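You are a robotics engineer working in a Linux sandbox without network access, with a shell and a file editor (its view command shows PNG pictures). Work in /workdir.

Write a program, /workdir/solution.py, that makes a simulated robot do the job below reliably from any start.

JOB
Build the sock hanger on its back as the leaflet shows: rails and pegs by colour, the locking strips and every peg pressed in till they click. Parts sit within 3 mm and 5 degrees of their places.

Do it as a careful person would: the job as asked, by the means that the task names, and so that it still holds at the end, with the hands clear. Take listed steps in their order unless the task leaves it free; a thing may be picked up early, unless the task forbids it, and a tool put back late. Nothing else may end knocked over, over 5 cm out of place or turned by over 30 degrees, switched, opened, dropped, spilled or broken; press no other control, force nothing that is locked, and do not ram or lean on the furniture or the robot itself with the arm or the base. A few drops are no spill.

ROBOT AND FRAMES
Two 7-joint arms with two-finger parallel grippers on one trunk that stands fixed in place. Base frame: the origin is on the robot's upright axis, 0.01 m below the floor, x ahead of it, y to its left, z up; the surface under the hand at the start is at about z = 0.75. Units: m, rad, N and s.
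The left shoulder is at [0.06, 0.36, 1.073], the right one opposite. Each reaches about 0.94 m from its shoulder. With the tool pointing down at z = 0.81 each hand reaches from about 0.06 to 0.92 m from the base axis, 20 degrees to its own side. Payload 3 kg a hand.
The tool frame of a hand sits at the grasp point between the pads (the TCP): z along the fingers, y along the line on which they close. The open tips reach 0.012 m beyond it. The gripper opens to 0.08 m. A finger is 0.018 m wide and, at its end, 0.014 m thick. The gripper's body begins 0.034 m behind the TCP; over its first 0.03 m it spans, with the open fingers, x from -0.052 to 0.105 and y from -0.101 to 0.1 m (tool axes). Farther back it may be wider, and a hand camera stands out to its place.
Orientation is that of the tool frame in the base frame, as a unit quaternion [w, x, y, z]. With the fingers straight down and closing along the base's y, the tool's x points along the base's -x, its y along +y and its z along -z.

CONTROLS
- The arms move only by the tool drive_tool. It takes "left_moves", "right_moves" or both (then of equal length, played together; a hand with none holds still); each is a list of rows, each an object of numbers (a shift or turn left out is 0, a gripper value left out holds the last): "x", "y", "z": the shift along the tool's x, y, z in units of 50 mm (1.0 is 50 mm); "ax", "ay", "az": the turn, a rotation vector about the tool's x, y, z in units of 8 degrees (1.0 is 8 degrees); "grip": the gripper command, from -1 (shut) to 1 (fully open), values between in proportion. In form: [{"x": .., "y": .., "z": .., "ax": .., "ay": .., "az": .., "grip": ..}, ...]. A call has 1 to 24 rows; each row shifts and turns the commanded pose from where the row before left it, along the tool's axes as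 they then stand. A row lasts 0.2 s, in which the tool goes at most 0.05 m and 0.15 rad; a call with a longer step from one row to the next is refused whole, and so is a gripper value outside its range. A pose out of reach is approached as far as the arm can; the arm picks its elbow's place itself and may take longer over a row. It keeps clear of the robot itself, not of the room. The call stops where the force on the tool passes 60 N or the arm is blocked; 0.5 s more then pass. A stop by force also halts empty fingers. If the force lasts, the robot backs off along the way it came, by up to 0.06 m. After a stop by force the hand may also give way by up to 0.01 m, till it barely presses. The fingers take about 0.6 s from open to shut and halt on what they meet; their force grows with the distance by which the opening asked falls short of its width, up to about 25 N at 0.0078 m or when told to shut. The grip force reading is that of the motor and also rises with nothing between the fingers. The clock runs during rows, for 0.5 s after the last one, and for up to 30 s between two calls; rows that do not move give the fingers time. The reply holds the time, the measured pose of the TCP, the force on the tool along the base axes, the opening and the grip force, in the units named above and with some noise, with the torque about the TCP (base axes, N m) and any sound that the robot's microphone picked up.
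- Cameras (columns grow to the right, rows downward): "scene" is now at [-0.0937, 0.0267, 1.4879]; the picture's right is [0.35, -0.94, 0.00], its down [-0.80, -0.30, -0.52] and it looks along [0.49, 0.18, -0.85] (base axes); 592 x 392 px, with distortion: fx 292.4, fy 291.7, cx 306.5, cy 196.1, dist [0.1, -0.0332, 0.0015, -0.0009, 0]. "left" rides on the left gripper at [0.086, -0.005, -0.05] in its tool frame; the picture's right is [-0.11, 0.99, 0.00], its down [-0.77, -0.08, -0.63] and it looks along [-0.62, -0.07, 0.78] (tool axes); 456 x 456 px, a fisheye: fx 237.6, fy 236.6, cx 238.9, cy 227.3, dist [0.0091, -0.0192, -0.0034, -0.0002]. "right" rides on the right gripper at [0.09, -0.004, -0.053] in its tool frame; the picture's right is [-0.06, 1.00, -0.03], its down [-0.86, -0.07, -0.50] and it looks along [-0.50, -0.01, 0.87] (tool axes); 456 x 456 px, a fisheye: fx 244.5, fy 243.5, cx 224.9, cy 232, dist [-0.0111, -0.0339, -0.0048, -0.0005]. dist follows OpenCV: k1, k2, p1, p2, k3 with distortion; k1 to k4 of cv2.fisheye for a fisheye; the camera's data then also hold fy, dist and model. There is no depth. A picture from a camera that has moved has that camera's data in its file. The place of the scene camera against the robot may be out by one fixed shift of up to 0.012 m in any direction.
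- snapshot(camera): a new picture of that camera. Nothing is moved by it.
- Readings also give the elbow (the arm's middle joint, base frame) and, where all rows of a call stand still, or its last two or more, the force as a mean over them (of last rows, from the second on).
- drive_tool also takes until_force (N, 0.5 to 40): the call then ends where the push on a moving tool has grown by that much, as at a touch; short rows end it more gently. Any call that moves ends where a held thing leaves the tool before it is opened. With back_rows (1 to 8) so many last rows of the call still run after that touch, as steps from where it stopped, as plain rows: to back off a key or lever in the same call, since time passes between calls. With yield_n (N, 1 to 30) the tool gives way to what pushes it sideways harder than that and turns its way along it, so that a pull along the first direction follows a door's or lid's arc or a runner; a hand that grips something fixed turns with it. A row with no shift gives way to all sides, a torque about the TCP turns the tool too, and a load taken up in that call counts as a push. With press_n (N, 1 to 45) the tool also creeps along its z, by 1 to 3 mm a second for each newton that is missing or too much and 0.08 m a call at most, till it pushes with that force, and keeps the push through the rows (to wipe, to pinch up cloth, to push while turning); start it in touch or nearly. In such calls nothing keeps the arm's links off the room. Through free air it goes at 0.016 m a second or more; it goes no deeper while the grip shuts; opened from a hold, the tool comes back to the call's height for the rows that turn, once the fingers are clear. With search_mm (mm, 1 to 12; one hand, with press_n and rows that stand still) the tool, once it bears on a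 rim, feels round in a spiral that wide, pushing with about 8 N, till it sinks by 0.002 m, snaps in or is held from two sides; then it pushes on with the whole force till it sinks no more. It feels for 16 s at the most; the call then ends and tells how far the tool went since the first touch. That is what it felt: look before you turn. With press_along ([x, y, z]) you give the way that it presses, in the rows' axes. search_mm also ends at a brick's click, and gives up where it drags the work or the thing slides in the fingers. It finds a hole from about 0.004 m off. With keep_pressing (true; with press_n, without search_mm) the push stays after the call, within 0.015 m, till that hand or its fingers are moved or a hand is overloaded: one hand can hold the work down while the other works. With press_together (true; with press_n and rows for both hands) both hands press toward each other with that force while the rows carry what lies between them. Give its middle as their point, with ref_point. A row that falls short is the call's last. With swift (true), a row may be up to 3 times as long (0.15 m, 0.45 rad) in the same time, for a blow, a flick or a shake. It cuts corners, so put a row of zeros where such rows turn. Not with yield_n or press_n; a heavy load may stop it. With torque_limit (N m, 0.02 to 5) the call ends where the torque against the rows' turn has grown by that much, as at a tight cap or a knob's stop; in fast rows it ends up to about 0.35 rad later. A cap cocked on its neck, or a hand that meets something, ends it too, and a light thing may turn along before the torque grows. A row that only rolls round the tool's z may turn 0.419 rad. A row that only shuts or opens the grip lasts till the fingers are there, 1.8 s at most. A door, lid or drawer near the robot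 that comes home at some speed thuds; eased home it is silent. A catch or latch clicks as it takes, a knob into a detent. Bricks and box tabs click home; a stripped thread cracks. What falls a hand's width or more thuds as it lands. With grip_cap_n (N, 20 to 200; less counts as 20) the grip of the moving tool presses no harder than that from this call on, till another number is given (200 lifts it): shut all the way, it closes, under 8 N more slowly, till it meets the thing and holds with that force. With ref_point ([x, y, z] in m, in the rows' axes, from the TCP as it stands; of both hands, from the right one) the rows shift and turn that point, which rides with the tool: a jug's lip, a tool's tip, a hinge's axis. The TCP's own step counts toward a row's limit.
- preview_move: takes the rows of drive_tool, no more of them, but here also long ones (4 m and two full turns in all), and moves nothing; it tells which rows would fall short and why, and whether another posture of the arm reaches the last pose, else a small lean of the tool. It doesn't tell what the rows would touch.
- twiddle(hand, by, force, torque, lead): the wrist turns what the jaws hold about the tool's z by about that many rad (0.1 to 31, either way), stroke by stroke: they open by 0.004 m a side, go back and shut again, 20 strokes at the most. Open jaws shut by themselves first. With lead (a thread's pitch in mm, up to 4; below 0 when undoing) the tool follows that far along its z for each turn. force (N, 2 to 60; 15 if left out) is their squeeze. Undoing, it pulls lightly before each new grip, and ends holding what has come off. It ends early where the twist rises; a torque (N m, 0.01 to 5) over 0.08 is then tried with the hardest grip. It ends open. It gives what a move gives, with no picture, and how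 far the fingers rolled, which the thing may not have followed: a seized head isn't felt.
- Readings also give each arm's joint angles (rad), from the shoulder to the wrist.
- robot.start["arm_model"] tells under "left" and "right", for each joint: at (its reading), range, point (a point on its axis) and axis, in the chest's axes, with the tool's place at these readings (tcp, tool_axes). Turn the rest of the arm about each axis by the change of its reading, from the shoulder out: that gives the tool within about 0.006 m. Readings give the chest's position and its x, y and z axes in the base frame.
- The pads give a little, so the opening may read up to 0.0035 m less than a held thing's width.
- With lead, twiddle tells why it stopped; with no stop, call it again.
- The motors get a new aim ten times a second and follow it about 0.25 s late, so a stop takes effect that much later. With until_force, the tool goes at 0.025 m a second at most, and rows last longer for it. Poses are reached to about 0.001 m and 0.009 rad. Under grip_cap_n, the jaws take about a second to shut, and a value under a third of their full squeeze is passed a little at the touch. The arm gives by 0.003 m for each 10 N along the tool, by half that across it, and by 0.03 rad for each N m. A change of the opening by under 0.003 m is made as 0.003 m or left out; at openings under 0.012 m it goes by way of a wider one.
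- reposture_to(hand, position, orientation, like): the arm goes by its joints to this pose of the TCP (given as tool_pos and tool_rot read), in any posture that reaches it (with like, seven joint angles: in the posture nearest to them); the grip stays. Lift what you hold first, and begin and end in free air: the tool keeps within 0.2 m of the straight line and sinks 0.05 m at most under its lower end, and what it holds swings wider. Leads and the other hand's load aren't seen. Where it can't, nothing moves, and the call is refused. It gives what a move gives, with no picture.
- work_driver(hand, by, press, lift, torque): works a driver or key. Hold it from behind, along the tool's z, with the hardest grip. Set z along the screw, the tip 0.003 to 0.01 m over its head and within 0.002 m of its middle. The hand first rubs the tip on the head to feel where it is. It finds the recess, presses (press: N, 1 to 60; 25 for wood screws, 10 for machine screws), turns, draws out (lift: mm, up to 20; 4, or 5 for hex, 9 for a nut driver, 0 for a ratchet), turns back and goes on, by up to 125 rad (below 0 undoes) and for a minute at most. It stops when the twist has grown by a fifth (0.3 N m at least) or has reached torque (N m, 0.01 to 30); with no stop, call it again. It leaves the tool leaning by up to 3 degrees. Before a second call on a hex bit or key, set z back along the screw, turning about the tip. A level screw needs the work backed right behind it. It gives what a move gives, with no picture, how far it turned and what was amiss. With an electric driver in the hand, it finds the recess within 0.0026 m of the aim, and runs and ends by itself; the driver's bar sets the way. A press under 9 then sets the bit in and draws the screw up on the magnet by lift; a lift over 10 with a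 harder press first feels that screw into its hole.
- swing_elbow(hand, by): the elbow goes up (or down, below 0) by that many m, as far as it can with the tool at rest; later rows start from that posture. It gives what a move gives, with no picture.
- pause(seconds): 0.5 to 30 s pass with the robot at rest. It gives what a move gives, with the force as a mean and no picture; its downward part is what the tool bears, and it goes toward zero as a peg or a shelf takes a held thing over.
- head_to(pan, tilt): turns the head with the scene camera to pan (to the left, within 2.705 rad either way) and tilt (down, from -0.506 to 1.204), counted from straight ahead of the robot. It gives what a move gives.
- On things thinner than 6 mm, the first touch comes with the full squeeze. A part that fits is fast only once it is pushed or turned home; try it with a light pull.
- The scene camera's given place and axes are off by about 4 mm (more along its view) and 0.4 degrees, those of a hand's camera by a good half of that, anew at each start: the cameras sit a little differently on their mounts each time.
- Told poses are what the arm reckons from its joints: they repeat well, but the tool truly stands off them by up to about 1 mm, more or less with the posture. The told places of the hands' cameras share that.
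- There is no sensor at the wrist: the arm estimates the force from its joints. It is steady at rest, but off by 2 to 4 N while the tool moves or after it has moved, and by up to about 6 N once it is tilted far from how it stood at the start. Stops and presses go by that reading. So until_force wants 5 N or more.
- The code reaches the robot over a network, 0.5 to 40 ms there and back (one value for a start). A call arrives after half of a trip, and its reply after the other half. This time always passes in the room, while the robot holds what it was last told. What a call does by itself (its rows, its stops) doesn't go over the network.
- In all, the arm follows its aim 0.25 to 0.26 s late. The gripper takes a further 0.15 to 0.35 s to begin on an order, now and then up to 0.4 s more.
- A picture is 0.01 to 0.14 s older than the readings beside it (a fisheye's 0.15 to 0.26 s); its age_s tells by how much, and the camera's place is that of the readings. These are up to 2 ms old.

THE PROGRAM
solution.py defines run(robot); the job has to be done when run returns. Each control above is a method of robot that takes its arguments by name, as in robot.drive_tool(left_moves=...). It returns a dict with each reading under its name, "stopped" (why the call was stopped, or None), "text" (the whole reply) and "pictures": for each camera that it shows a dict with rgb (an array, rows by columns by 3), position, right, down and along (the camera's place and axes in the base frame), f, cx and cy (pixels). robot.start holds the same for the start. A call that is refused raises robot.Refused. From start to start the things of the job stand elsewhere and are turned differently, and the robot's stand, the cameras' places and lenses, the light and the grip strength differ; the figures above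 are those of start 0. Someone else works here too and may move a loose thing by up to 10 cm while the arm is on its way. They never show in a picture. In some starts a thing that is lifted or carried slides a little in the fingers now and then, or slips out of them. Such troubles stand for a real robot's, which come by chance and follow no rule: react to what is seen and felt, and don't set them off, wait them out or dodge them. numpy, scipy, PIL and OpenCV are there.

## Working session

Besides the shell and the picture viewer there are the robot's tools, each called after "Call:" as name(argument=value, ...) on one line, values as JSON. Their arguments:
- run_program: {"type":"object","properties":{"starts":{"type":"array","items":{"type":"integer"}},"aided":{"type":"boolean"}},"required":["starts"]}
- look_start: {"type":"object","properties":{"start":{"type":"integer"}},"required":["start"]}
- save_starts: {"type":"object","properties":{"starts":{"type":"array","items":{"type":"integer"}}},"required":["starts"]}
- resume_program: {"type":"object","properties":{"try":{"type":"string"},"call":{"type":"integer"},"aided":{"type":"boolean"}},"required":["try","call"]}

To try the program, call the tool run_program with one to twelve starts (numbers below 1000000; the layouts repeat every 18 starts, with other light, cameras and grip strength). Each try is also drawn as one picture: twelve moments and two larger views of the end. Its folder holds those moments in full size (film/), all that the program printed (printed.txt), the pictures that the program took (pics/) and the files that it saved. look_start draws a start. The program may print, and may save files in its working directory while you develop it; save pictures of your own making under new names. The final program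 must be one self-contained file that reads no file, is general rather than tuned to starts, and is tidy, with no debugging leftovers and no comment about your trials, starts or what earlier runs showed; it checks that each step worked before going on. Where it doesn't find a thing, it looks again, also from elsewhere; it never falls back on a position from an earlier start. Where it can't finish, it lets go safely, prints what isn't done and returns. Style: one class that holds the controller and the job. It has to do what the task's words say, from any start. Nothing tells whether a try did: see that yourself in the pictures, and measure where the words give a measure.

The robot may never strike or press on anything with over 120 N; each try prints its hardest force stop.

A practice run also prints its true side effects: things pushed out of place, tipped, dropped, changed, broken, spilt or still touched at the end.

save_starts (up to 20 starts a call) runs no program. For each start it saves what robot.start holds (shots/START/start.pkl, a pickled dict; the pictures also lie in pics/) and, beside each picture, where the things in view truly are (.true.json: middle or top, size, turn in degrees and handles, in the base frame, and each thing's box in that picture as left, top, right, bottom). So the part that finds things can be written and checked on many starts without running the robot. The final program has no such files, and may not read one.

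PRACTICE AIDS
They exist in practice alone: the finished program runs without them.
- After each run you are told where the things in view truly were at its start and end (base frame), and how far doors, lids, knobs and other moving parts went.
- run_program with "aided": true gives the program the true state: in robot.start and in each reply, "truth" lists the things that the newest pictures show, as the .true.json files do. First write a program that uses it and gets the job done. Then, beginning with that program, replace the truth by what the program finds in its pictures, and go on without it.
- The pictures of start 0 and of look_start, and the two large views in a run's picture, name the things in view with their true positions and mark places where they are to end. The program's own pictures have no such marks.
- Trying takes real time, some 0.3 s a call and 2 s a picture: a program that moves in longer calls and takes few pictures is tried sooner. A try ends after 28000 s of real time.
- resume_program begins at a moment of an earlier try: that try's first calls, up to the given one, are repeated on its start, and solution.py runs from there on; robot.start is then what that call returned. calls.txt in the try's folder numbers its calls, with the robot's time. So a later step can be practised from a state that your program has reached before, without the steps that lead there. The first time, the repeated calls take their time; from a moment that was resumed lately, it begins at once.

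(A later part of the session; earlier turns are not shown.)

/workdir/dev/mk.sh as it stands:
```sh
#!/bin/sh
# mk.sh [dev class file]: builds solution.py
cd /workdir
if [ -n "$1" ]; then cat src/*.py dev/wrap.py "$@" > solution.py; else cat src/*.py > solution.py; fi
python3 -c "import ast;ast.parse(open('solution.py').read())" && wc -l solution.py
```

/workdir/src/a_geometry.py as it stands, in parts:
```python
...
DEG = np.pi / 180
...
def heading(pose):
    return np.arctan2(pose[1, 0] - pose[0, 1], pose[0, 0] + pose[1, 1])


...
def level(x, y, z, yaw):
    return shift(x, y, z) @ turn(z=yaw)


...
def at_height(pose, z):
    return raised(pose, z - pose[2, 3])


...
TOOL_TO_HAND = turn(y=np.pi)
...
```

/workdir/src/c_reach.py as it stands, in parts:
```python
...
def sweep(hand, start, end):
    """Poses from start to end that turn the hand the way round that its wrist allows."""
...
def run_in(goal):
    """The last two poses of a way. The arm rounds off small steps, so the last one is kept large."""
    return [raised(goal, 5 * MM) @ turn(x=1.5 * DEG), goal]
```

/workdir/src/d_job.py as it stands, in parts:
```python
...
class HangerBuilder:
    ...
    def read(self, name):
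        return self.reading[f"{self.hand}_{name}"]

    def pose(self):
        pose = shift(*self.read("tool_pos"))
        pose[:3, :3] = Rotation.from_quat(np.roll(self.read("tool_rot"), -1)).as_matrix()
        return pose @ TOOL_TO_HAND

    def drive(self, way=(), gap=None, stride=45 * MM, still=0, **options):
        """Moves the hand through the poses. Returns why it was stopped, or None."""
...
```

Call:
resume_program(try="007_start9", call=198)

```text
start 9: the program ran to its end; ended at 356 s after 34 calls; force stops 0; side effects: sa blue peg0 is still touched; picture: runs/011_start9/film.png
truly, at the start (base frame, m): hanger frame middle [0.519, -0.018, 0.761], turned -90.0 degrees; blue rail middle [0.484, 0.348, 0.755], turned 116.0 degrees; yellow rail middle [0.63, 0.428, 0.755], turned 93.0 degrees; green rail middle [0.546, 0.185, 0.755], turned 97.0 degrees; pink rail middle [0.674, -0.019, 0.755], turned -180.0 degrees; blue swivel peg middle [0.683, -0.347, 0.789], turned -14.0 degrees; blue swivel peg middle [0.51, -0.314, 0.789], turned -152.0 degrees; blue swivel peg middle [0.607, -0.418, 0.789], turned 17.0 degrees; yellow swivel peg middle [0.645, -0.382, 0.789], turned -132.0 degrees; yellow swivel peg middle [0.581, -0.313, 0.789], turned -94.0 degrees; yellow swivel peg middle [0.548, -0.279, 0.789], turned 22.0 degrees; green swivel peg middle [0.543, -0.349, 0.789], turned -110.0 degrees; green swivel peg middle [0.575, -0.383, 0.789], turned -26.0 degrees; green swivel peg middle [0.651, -0.312, 0.789], turned -51.0 degrees; pink swivel peg middle [0.586, -0.243, 0.789], turned -146.0 degrees; pink swivel peg middle [0.618, -0.278, 0.789], turned -44.0 degrees
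truly, at the end (base frame, m): hanger frame middle [0.528, -0.018, 0.761], turned -89.0 degrees; blue rail middle [0.526, 0.083, 0.762], turned 91.0 degrees; yellow rail middle [0.528, 0.016, 0.762], turned 92.0 degrees; green rail middle [0.529, -0.053, 0.762], turned 92.0 degrees; pink rail middle [0.531, -0.121, 0.762], turned -89.0 degrees; blue swivel peg middle [0.526, 0.083, 0.8], turned -89.0 degrees; blue swivel peg middle [0.51, -0.314, 0.789], turned -152.0 degrees; blue swivel peg middle [0.575, 0.084, 0.794], turned 90.0 degrees; yellow swivel peg middle [0.645, -0.382, 0.789], turned -132.0 degrees; yellow swivel peg middle [0.58, -0.313, 0.789], turned -94.0 degrees; yellow swivel peg middle [0.548, -0.279, 0.789], turned 22.0 degrees; green swivel peg middle [0.542, -0.349, 0.789], turned -110.0 degrees; green swivel peg middle [0.575, -0.383, 0.789], turned -26.0 degrees; green swivel peg middle [0.651, -0.312, 0.789], turned -51.0 degrees; pink swivel peg middle [0.586, -0.243, 0.789], turned -146.0 degrees; pink swivel peg middle [0.618, -0.278, 0.789], turned -44.0 degrees
fast [0.5285, 0.088, 0.8102] [-4.7, -5.3, 40.4] None
  pull [0.5263, 0.0839, 0.8152] [-0.07, -0.62, 0.82] [-0.08, 0.06, -0.13]
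fast [0.5289, 0.0875, 0.8098] [-4.6, -4.8, 40.9] None
  pull [0.5268, 0.0834, 0.8149] [-0.16, 0.35, 0.09] [-0.21, 0.12, -0.14]
fast [0.5243, 0.0843, 0.81] [1.3, -1.0, 9.7] None
time: 348.8
left_tool_pos: [0.2568, 0.7777, 1.0418]
left_tool_rot: [0.001, -0.537, 0.843, 0.0]
left_wrist_force: [-0.2, -0.8, -0.3]
left_mean force: [-0.06, 0.05, -0.55]
left_moment: [0.07, 0.03, 0.12]
left_finger_gap: 0.027
left_grasp_force: 0.2
left_joint angles: [-0.475, -0.276, -0.634, 2.395, -0.194, 0.979, 0.154]
left_elbow: [0.018, 0.3932, 1.395]
right_tool_pos: [0.5243, 0.0843, 0.81]
right_tool_rot: [0.003, -0.002, 1.0, 0.0]
right_wrist_force: [1.3, -1.0, 9.7]
right_mean force: [0.16, -0.29, 8.57]
right_moment: [-0.06, 0.1, -0.06]
right_finger_gap: 0.0114
right_grasp_force: 49.3
right_joint angles: [0.464, 0.684, 0.316, 1.836, -0.328, 0.668, 0.969]
right_elbow: [0.2809, -0.221, 1.268]
right joints allow a turn about the tool's z of: [1.92, -5.061]
the right tool went since the first touch: [-0.0028, 0.0005, -0.0001]
chest position: [-0.0002, -0.0, 1.0732]
chest axes: [[1.0, 0.0, 0.0001], [0.0, 1.0, 0.0], [-0.0001, 0.0, 1.0]]
head pan, tilt: [-0.042, 0.883]
  pull [0.5258, 0.0835, 0.8159] [0.33, 0.72, 0.52] [-0.19, 0.17, -0.23]
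```

Call:
resume_program(try="007_start9", call=284)

```text
start 9: the program ran to its end; ended at 484 s after 51 calls; force stops 0; side effects: sa yellow peg2 is still touched; picture: runs/012_start9/film.png
truly, at the start (base frame, m): hanger frame middle [0.519, -0.018, 0.761], turned -90.0 degrees; blue rail middle [0.484, 0.348, 0.755], turned 116.0 degrees; yellow rail middle [0.63, 0.428, 0.755], turned 93.0 degrees; green rail middle [0.546, 0.185, 0.755], turned 97.0 degrees; pink rail middle [0.674, -0.019, 0.755], turned -180.0 degrees; blue swivel peg middle [0.683, -0.347, 0.789], turned -14.0 degrees; blue swivel peg middle [0.51, -0.314, 0.789], turned -152.0 degrees; blue swivel peg middle [0.607, -0.418, 0.789], turned 17.0 degrees; yellow swivel peg middle [0.645, -0.382, 0.789], turned -132.0 degrees; yellow swivel peg middle [0.581, -0.313, 0.789], turned -94.0 degrees; yellow swivel peg middle [0.548, -0.279, 0.789], turned 22.0 degrees; green swivel peg middle [0.543, -0.349, 0.789], turned -110.0 degrees; green swivel peg middle [0.575, -0.383, 0.789], turned -26.0 degrees; green swivel peg middle [0.651, -0.312, 0.789], turned -51.0 degrees; pink swivel peg middle [0.586, -0.243, 0.789], turned -146.0 degrees; pink swivel peg middle [0.618, -0.278, 0.789], turned -44.0 degrees
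truly, at the end (base frame, m): hanger frame middle [0.541, -0.005, 0.765], turned -88.0 degrees; blue rail middle [0.537, 0.097, 0.766], turned 92.0 degrees; yellow rail middle [0.54, 0.03, 0.767], turned 92.0 degrees; green rail middle [0.541, -0.039, 0.766], turned 92.0 degrees; pink rail middle [0.544, -0.107, 0.766], turned -88.0 degrees; blue swivel peg middle [0.538, 0.097, 0.798], turned -88.0 degrees; blue swivel peg middle [0.489, 0.096, 0.799], turned -88.0 degrees; blue swivel peg middle [0.587, 0.099, 0.796], turned 90.0 degrees; yellow swivel peg middle [0.541, 0.029, 0.798], turned -87.0 degrees; yellow swivel peg middle [0.59, 0.031, 0.796], turned -89.0 degrees; yellow swivel peg middle [0.491, 0.028, 0.8], turned 90.0 degrees; green swivel peg middle [0.542, -0.348, 0.789], turned -110.0 degrees; green swivel peg middle [0.575, -0.383, 0.789], turned -26.0 degrees; green swivel peg middle [0.651, -0.312, 0.789], turned -51.0 degrees; pink swivel peg middle [0.586, -0.243, 0.789], turned -146.0 degrees; pink swivel peg middle [0.618, -0.277, 0.789], turned -44.0 degrees
HEARD snap [0.4915, 0.0285, 0.8112] [0.33, 0.48, 11.28]
slow [0.4915, 0.0285, 0.8112] [0.33, 0.48, 11.28] [-0.2, 0.1, 0.0]
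  pull [0.4914, 0.029, 0.8176] [-0.52, -1.11, -1.36] [-0.02, -0.01, -0.19]
fast [0.4947, 0.033, 0.8109] [-4.3, -4.5, 42.6] None
  pull [0.4916, 0.028, 0.8166] [0.72, 0.41, -2.33] [-0.07, 0.16, -0.15]
fast [0.4947, 0.0322, 0.811] [-6.6, -4.0, 41.9] None
  pull [0.4913, 0.0285, 0.8172] [-0.18, -0.1, -2.07] [-0.04, -0.01, -0.14]
fast [0.4896, 0.0297, 0.8111] [0.5, -1.4, 10.0] None
time: 476.6
left_tool_pos: [0.2566, 0.778, 1.042]
left_tool_rot: [0.001, -0.537, 0.843, 0.0]
left_wrist_force: [0.1, 0.6, 0.0]
left_mean force: [-0.62, 0.95, -0.66]
left_moment: [-0.03, 0.05, 0.08]
left_finger_gap: 0.027
left_grasp_force: 0.0
left_joint angles: [-0.476, -0.276, -0.632, 2.393, -0.194, 0.979, 0.154]
left_elbow: [0.018, 0.3932, 1.395]
right_tool_pos: [0.4896, 0.0297, 0.8111]
right_tool_rot: [0.002, 0.001, 1.0, 0.003]
right_wrist_force: [0.5, -1.4, 10.0]
right_mean force: [0.19, -0.39, 8.99]
right_moment: [0.01, -0.03, -0.11]
right_finger_gap: 0.0114
right_grasp_force: 49.0
right_joint angles: [0.431, 0.536, 0.291, 2.096, -0.288, 0.541, 0.934]
right_elbow: [0.2581, -0.2428, 1.3041]
right joints allow a turn about the tool's z of: [1.92, -5.061]
the right tool went since the first touch: [-0.0027, 0.0, -0.0001]
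chest position: [-0.0001, -0.0001, 1.0731]
chest axes: [[1.0, 0.0, 0.0001], [0.0, 1.0, 0.0001], [-0.0001, -0.0001, 1.0]]
head pan, tilt: [-0.042, 0.883]
  pull [0.4913, 0.0279, 0.8174] [1.0, -0.32, -2.34] [0.03, 0.27, -0.16]
```

```bash
cd /workdir && sed -n '350,356p' runs/007_start9/trace.txt | cut -c1-170; cat > dev/x_probe.py <<'E'

class Dev(HangerBuilder):
    def build(self):
        self.hand = 'right'
        def mv(d, **kw):
            v = (self.pose() @ TOOL_TO_HAND)[:3, :3].T @ np.array(d, float) / 50
            r = self.reading = self.robot.drive_tool(right_moves=[dict(zip('xyz', v.tolist()), **kw), {}, {}])
            if 'heard' in r: print('HEARD', r['heard'], r['right_tool_pos'], r['right_mean force'])
            return r
        def ramp(tag, xy):
            log = []
            for i in range(60):
                p = self.pose()[:2, 3]
                f = self.read('wrist_force')[2]
                r = mv([*((xy - p) * 1000), -2.5 if f > 14 or self.pose()[2, 3] > .815 else -1.2])
                log.append((round(r['right_tool_pos'][2] * 1000 - 800, 1), round(r['right_mean force'][2])))
                if 'heard' in r or r['right_mean force'][2] > 40: break
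            print(tag, r['right_tool_pos'], log[3:14])
            if 'heard' in r: return True
            while r['right_mean force'][2] > 3:
                p = self.pose()[:2, 3]
                r = mv([*((xy - p) * 1000), 3])
        p0 = self.pose()
        blue = p0[1, 3] > .05
        far = p0[:2, 3] + ((0, .0004) if blue else 0)
        a = (1.5 if blue else .1) * DEG
        for yaw, ks in ((0, (0, 1, 2) if blue else (0, 2, 1)), (180, (1, 2, 0))):
            for k in ks:
                xy = far - k * .049 * np.array([np.cos(a), np.sin(a)])
                g = level(*xy, .826, heading(p0) + yaw * DEG)
                self.drive([at_height(self.pose(), .826)], until_force=8)
                self.drive(sweep('right', self.pose(), g) + run_in(g), still=2)
                if ramp('hole %d yaw %d' % (k, yaw), np.array(xy)): return
E
sh dev/mk.sh dev/x_probe.py
```

```text
172 drive r 7  t 269.9 [0.5704, 0.0812, 0.8306] yaw 1.0 lean 0.0 0.3 F [0.0, 0.1, 1.1] gap 0.0114 49.0  
173 snapshot right #53 
      fit blue peg 1 v 1 at [569.8  81.7 779.5] -178.1 d [-0.02 -0.23  0.03 -0.02 -0.01  0.5 ] sup 0.50 share 0.88 n 75
      fit white frame 7 v 1 at [524.6 -21.6 749.2] 1.5 d [ 0.44  0.06 -0.53  0.    0.07 -0.03] sup 0.84 share 0.90 n 568
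      fit blue rail 1 v 1 at [521.7  80.1 756.3] 1.4 d [ 0.02  0.   -0.04 -0.    0.03 -0.03] sup 0.81 share 0.91 n 134
174 drive r 2  t 271.0 [0.5714, 0.0805, 0.824] yaw 0.5 lean 0.0 0.2 F [0.7, -0.7, 0.1] gap 0.0114 48.7  
   lined [-0.02 -0.35 12.51  0.04 -0.11 -0.02]
1026 solution.py
```

Call:
resume_program(try="007_start9", call=174)

```text
start 9: the program ran to its end; ended at 465 s after 166 calls; force stops 0; side effects: sa blue peg2 is still touched; picture: runs/013_start9/film.png
truly, at the start (base frame, m): hanger frame middle [0.519, -0.018, 0.761], turned -90.0 degrees; blue rail middle [0.484, 0.348, 0.755], turned 116.0 degrees; yellow rail middle [0.63, 0.428, 0.755], turned 93.0 degrees; green rail middle [0.546, 0.185, 0.755], turned 97.0 degrees; pink rail middle [0.674, -0.019, 0.755], turned -180.0 degrees; blue swivel peg middle [0.683, -0.347, 0.789], turned -14.0 degrees; blue swivel peg middle [0.51, -0.314, 0.789], turned -152.0 degrees; blue swivel peg middle [0.607, -0.418, 0.789], turned 17.0 degrees; yellow swivel peg middle [0.645, -0.382, 0.789], turned -132.0 degrees; yellow swivel peg middle [0.581, -0.313, 0.789], turned -94.0 degrees; yellow swivel peg middle [0.548, -0.279, 0.789], turned 22.0 degrees; green swivel peg middle [0.543, -0.349, 0.789], turned -110.0 degrees; green swivel peg middle [0.575, -0.383, 0.789], turned -26.0 degrees; green swivel peg middle [0.651, -0.312, 0.789], turned -51.0 degrees; pink swivel peg middle [0.586, -0.243, 0.789], turned -146.0 degrees; pink swivel peg middle [0.618, -0.278, 0.789], turned -44.0 degrees
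truly, at the end (base frame, m): hanger frame middle [0.67, 0.025, 0.761], turned -55.0 degrees; blue rail middle [0.612, 0.109, 0.762], turned 125.0 degrees; yellow rail middle [0.651, 0.053, 0.762], turned 125.0 degrees; green rail middle [0.691, -0.003, 0.762], turned 125.0 degrees; pink rail middle [0.73, -0.058, 0.762], turned -55.0 degrees; blue swivel peg middle [0.683, -0.347, 0.789], turned -14.0 degrees; blue swivel peg middle [0.51, -0.314, 0.789], turned -152.0 degrees; blue swivel peg middle [0.571, 0.08, 0.794], turned -90.0 degrees; yellow swivel peg middle [0.645, -0.382, 0.789], turned -132.0 degrees; yellow swivel peg middle [0.581, -0.313, 0.789], turned -94.0 degrees; yellow swivel peg middle [0.548, -0.279, 0.789], turned 22.0 degrees; green swivel peg middle [0.543, -0.349, 0.789], turned -110.0 degrees; green swivel peg middle [0.575, -0.383, 0.789], turned -26.0 degrees; green swivel peg middle [0.651, -0.312, 0.789], turned -51.0 degrees; pink swivel peg middle [0.586, -0.243, 0.789], turned -146.0 degrees; pink swivel peg middle [0.618, -0.278, 0.789], turned -44.0 degrees
hole 0 yaw 0 [0.5718, 0.0815, 0.8112] [(16.4, 1), (14.3, 2), (13.0, 1), (12.2, 1), (11.7, 2), (11.7, 5), (11.6, 9), (11.6, 11), (11.6, 12), (11.6, 14), (11.6, 15)]
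hole 1 yaw 0 [0.5226, 0.0802, 0.8111] [(16.4, 3), (14.2, 1), (12.9, 1), (11.8, 0), (11.3, 2), (11.5, 4), (11.5, 6), (11.5, 10), (11.5, 11), (11.5, 13), (11.5, 15)]
hole 2 yaw 0 [0.4733, 0.0783, 0.8175] [(18.1, 6), (18.0, 12), (17.7, 16), (17.6, 20), (17.5, 25), (17.5, 29), (17.4, 35), (17.3, 39), (17.5, 42)]
HEARD snap [0.4722, 0.0766, 0.8105] [-1.04, 0.03, 25.2]
hole 1 yaw 180 [0.5226, 0.0803, 0.8103] [(15.8, -1), (12.9, 0), (12.4, 0), (12.0, 3), (11.6, 4), (11.6, 6), (11.5, 8), (11.5, 12), (11.4, 14), (10.8, 14), (10.3, 19)]
hole 2 yaw 180 [0.4728, 0.0788, 0.8099] [(15.7, -1), (13.6, -1), (12.5, 0), (11.9, 0), (11.1, 1), (10.7, 3), (10.7, 5), (10.7, 10), (10.6, 12), (10.5, 14), (10.2, 18)]
hole 0 yaw 180 [0.5713, 0.0813, 0.8098] [(16.8, -1), (14.5, 0), (13.6, 0), (11.9, 0), (11.0, 0), (10.6, 2), (10.6, 4), (10.6, 6), (10.5, 9), (10.5, 11), (10.4, 12)]
```

Call:
resume_program(try="007_start9", call=246)

```text
start 9: the program ran to its end; ended at 451 s after 73 calls; force stops 0; side effects: sa yellow peg1 is still touched; picture: runs/014_start9/film.png
truly, at the start (base frame, m): hanger frame middle [0.519, -0.018, 0.761], turned -90.0 degrees; blue rail middle [0.484, 0.348, 0.755], turned 116.0 degrees; yellow rail middle [0.63, 0.428, 0.755], turned 93.0 degrees; green rail middle [0.546, 0.185, 0.755], turned 97.0 degrees; pink rail middle [0.674, -0.019, 0.755], turned -180.0 degrees; blue swivel peg middle [0.683, -0.347, 0.789], turned -14.0 degrees; blue swivel peg middle [0.51, -0.314, 0.789], turned -152.0 degrees; blue swivel peg middle [0.607, -0.418, 0.789], turned 17.0 degrees; yellow swivel peg middle [0.645, -0.382, 0.789], turned -132.0 degrees; yellow swivel peg middle [0.581, -0.313, 0.789], turned -94.0 degrees; yellow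 swivel peg middle [0.548, -0.279, 0.789], turned 22.0 degrees; green swivel peg middle [0.543, -0.349, 0.789], turned -110.0 degrees; green swivel peg middle [0.575, -0.383, 0.789], turned -26.0 degrees; green swivel peg middle [0.651, -0.312, 0.789], turned -51.0 degrees; pink swivel peg middle [0.586, -0.243, 0.789], turned -146.0 degrees; pink swivel peg middle [0.618, -0.278, 0.789], turned -44.0 degrees
truly, at the end (base frame, m): hanger frame middle [0.529, -0.012, 0.761], turned -90.0 degrees; blue rail middle [0.529, 0.091, 0.762], turned 90.0 degrees; yellow rail middle [0.529, 0.023, 0.762], turned 90.0 degrees; green rail middle [0.53, -0.046, 0.762], turned 91.0 degrees; pink rail middle [0.53, -0.114, 0.762], turned -90.0 degrees; blue swivel peg middle [0.529, 0.09, 0.794], turned -89.0 degrees; blue swivel peg middle [0.48, 0.09, 0.794], turned -90.0 degrees; blue swivel peg middle [0.578, 0.091, 0.794], turned 89.0 degrees; yellow swivel peg middle [0.645, -0.382, 0.789], turned -132.0 degrees; yellow swivel peg middle [0.529, 0.022, 0.794], turned -91.0 degrees; yellow swivel peg middle [0.548, -0.278, 0.789], turned 22.0 degrees; green swivel peg middle [0.542, -0.348, 0.789], turned -110.0 degrees; green swivel peg middle [0.575, -0.383, 0.789], turned -26.0 degrees; green swivel peg middle [0.651, -0.312, 0.789], turned -51.0 degrees; pink swivel peg middle [0.586, -0.243, 0.789], turned -146.0 degrees; pink swivel peg middle [0.618, -0.277, 0.789], turned -44.0 degrees
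hole 0 yaw 0 [0.5834, 0.0229, 0.8097] [(16.9, 1), (13.7, 0), (12.6, 0), (11.8, 1), (10.6, 1), (10.3, 3), (10.2, 5), (10.2, 6), (10.2, 8), (10.1, 12), (10.1, 14)]
hole 2 yaw 0 [0.4851, 0.0225, 0.8085] [(16.2, 2), (14.0, 1), (12.8, 1), (11.6, 1), (10.6, 1), (9.4, 2), (9.3, 6), (9.3, 8), (9.3, 10), (9.2, 12), (9.2, 13)]
HEARD snap [0.5332, 0.0223, 0.8085] [1.1, 0.73, 15.64]
hole 1 yaw 0 [0.5332, 0.0223, 0.8085] [(16.5, 4), (15.3, 7), (15.1, 11), (15.0, 17), (12.6, 15), (12.2, 18), (8.5, 16)]
```

```bash
cd /workdir && f() { awk '{$2="";$3="";print}' | sed 's/yaw.*F/F/; s/gap.*  *{/{/; s/gap.*//' ; }; echo 012; sed -n '1,12p' runs/012_start9/trace.txt | f; echo 013; sed -n '58,80p' runs/013_start9/trace.txt | f; echo 014; tail -12 runs/014_start9/trace.txt | f; echo 014 first; sed -n '3,32p' runs/014_start9/trace.txt | f
```

```text
012
1   3 t 415.9 [0.4914, 0.0291, 0.8217] F [-0.9, 0.2, 1.5] 
2   3 t 417.0 [0.4916, 0.0279, 0.8197] F [-0.5, 0.2, 2.6] 
3   3 t 418.1 [0.4917, 0.0283, 0.8183] F [-0.6, -0.1, 5.5] 
4   3 t 419.3 [0.4916, 0.0287, 0.8182] F [-0.3, -1.0, 10.1] 
5   3 t 420.4 [0.4918, 0.0286, 0.8176] F [0.2, -1.3, 12.9] 
6   3 t 421.5 [0.4914, 0.0284, 0.8154] F [1.6, -0.7, 13.5] 
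7   3 t 422.6 [0.4915, 0.0285, 0.8112] F [0.2, 0.9, 11.0] {'heard': 'snap'}
8   3 t 423.8 [0.4908, 0.0283, 0.8115] F [0.0, 0.5, 5.9] 
9   3 t 424.9 [0.4905, 0.0275, 0.8113] F [-0.8, 0.2, 1.6] 
10   3 t 426.0 [0.4916, 0.0285, 0.812] F [0.3, -0.7, -0.7] 
11   3 t 427.1 [0.4914, 0.0281, 0.8132] F [-0.8, 0.2, -2.2] 
12   3 t 428.2 [0.4913, 0.0283, 0.8144] F [-0.2, 0.2, -2.1] 
013
58   3 t 336.9 [0.5212, 0.0789, 0.8112] F [0.9, 0.2, 10.5] 
59   3 t 338.1 [0.5214, 0.0786, 0.8113] F [0.3, 0.7, 5.0] 
60   3 t 339.2 [0.5219, 0.0791, 0.8123] F [-1.8, -0.6, 0.7] 
61   1 {'until_force': 8} t 340.2 [0.5224, 0.079, 0.826] F [0.7, 0.3, 1.9] 
62   7 t 342.2 [0.473, 0.0783, 0.826] F [0.6, -0.4, 0.6] 
63   3 t 343.3 [0.4728, 0.0783, 0.8238] F [1.0, -1.0, 0.1] 
64   3 t 344.4 [0.473, 0.0782, 0.8209] F [0.3, 1.1, 1.4] 
65   3 t 345.5 [0.4731, 0.0781, 0.8192] F [-0.4, 0.7, 3.2] 
66   3 t 346.6 [0.473, 0.0785, 0.8181] F [-0.2, 0.5, 5.9] 
67   3 t 347.8 [0.4732, 0.0787, 0.818] F [-1.6, -0.1, 12.2] 
68   3 t 348.9 [0.4737, 0.079, 0.8177] F [-1.9, 0.0, 15.8] 
69   3 t 350.0 [0.4736, 0.0791, 0.8176] F [-2.2, -0.6, 19.9] 
70   3 t 351.1 [0.4734, 0.0789, 0.8175] F [-1.6, -0.6, 24.7] 
71   3 t 352.2 [0.4734, 0.0787, 0.8175] F [-2.1, 0.1, 28.4] 
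72   3 t 353.4 [0.4734, 0.0788, 0.8174] F [-3.2, -0.8, 34.4] 
73   3 t 354.5 [0.4735, 0.0787, 0.8173] F [-4.4, -0.9, 38.8] 
74   3 t 355.6 [0.4733, 0.0783, 0.8175] F [-2.9, -0.7, 42.2] 
75   3 t 356.7 [0.4722, 0.0766, 0.8105] F [-1.3, 0.0, 25.3] {'heard': 'snap'}
76   3 t 357.8 [0.4722, 0.0768, 0.8105] F [-1.0, -2.4, 19.9] 
77   3 t 358.9 [0.4729, 0.0778, 0.8106] F [-0.7, -2.2, 14.4] 
78   3 t 360.1 [0.473, 0.078, 0.8107] F [0.1, -0.8, 8.5] 
79   3 t 361.2 [0.473, 0.0768, 0.8108] F [0.2, -0.8, 1.9] 
80   1 {'until_force': 8} t 362.3 [0.473, 0.0766, 0.8256] F [0.5, 0.4, -2.9] 
014
62   1 {'until_force': 8} t 437.7 [0.4843, 0.0211, 0.8257] F [0.4, 0.4, 0.7] 
63   7 t 439.6 [0.5328, 0.0224, 0.8263] F [0.2, -0.9, -0.3] 
64   3 t 440.7 [0.5326, 0.0222, 0.8235] F [0.4, -0.2, 1.3] 
65   3 t 441.8 [0.534, 0.0222, 0.8208] F [0.1, 0.8, 0.9] 
66   3 t 442.9 [0.5331, 0.0223, 0.8181] F [0.6, 0.3, 1.5] 
67   3 t 444.1 [0.5331, 0.0224, 0.8165] F [-0.6, -0.5, 4.3] 
68   3 t 445.2 [0.534, 0.0219, 0.8153] F [0.3, -0.4, 6.4] 
69   3 t 446.3 [0.5338, 0.0222, 0.8151] F [0.1, -1.5, 10.3] 
70   3 t 447.4 [0.5338, 0.0229, 0.815] F [-1.2, -2.5, 17.1] 
71   3 t 448.5 [0.5335, 0.0227, 0.8126] F [0.4, 0.1, 14.7] 
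72   3 t 449.6 [0.5334, 0.0226, 0.8122] F [0.9, 0.9, 17.5] 
73   3 t 450.8 [0.5332, 0.0223, 0.8085] F [1.1, 0.9, 15.7] {'heard': 'snap'}
014 first
3   3 t 370.4 [0.5822, 0.0225, 0.8243] F [0.5, 0.4, 1.9] 
4   3 t 371.5 [0.5822, 0.0224, 0.822] F [0.2, -0.4, 1.0] 
5   3 t 372.7 [0.5821, 0.0228, 0.8195] F [0.1, -0.5, 0.6] 
6   3 t 373.8 [0.5826, 0.0216, 0.8169] F [0.8, -0.1, 1.0] 
7   3 t 374.9 [0.5822, 0.0228, 0.8137] F [0.0, -0.2, 0.6] 
8   3 t 376.0 [0.5821, 0.0226, 0.8126] F [0.2, -0.3, 0.4] 
9   3 t 377.1 [0.5823, 0.0217, 0.8118] F [-0.3, 0.1, 0.9] 
10   3 t 378.3 [0.5822, 0.0227, 0.8106] F [0.6, -0.5, 0.8] 
11   3 t 379.4 [0.5823, 0.0219, 0.8103] F [0.5, -0.8, 3.6] 
12   3 t 380.5 [0.5827, 0.0227, 0.8102] F [-0.1, -0.2, 4.4] 
13   3 t 381.6 [0.5826, 0.0226, 0.8102] F [1.1, 0.6, 6.2] 
14   3 t 382.7 [0.5825, 0.0224, 0.8102] F [1.3, 0.0, 7.9] 
15   3 t 383.9 [0.5826, 0.0224, 0.8101] F [0.3, -0.1, 11.7] 
16   3 t 385.0 [0.5827, 0.0225, 0.8101] F [-0.3, -1.1, 14.1] 
17   3 t 386.1 [0.5827, 0.0226, 0.81] F [0.6, -1.1, 17.0] 
18   3 t 387.2 [0.5828, 0.0227, 0.81] F [-0.6, -1.0, 22.6] 
19   3 t 388.3 [0.5828, 0.0228, 0.8099] F [0.4, -1.0, 25.8] 
20   3 t 389.5 [0.583, 0.0227, 0.8098] F [-0.6, -1.4, 31.4] 
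21   3 t 390.6 [0.5832, 0.0228, 0.8098] F [0.2, -1.6, 34.6] 
22   3 t 391.7 [0.5832, 0.0226, 0.8097] F [1.0, -1.0, 37.6] 
23   3 t 392.8 [0.5834, 0.0229, 0.8097] F [1.4, -1.4, 42.6] 
24   3 t 393.9 [0.583, 0.0226, 0.8097] F [4.2, -0.3, 36.7] 
25   3 t 395.1 [0.5812, 0.0216, 0.8096] F [3.9, 0.7, 31.9] 
26   3 t 396.2 [0.5813, 0.0217, 0.8096] F [3.4, 0.9, 27.4] 
27   3 t 397.3 [0.5813, 0.0218, 0.8096] F [2.6, -0.5, 22.2] 
28   3 t 398.4 [0.5812, 0.0217, 0.8096] F [2.3, 0.0, 17.1] 
29   3 t 399.5 [0.581, 0.0217, 0.8096] F [2.3, -0.2, 12.2] 
30   3 t 400.7 [0.5814, 0.022, 0.8096] F [-0.4, -0.8, 7.8] 
31   3 t 401.8 [0.5814, 0.021, 0.8094] F [-0.4, -0.2, 2.1] 
32   1 {'until_force': 8} t 403.0 [0.5815, 0.0212, 0.826] F [0.1, 1.1, 1.1] 
```

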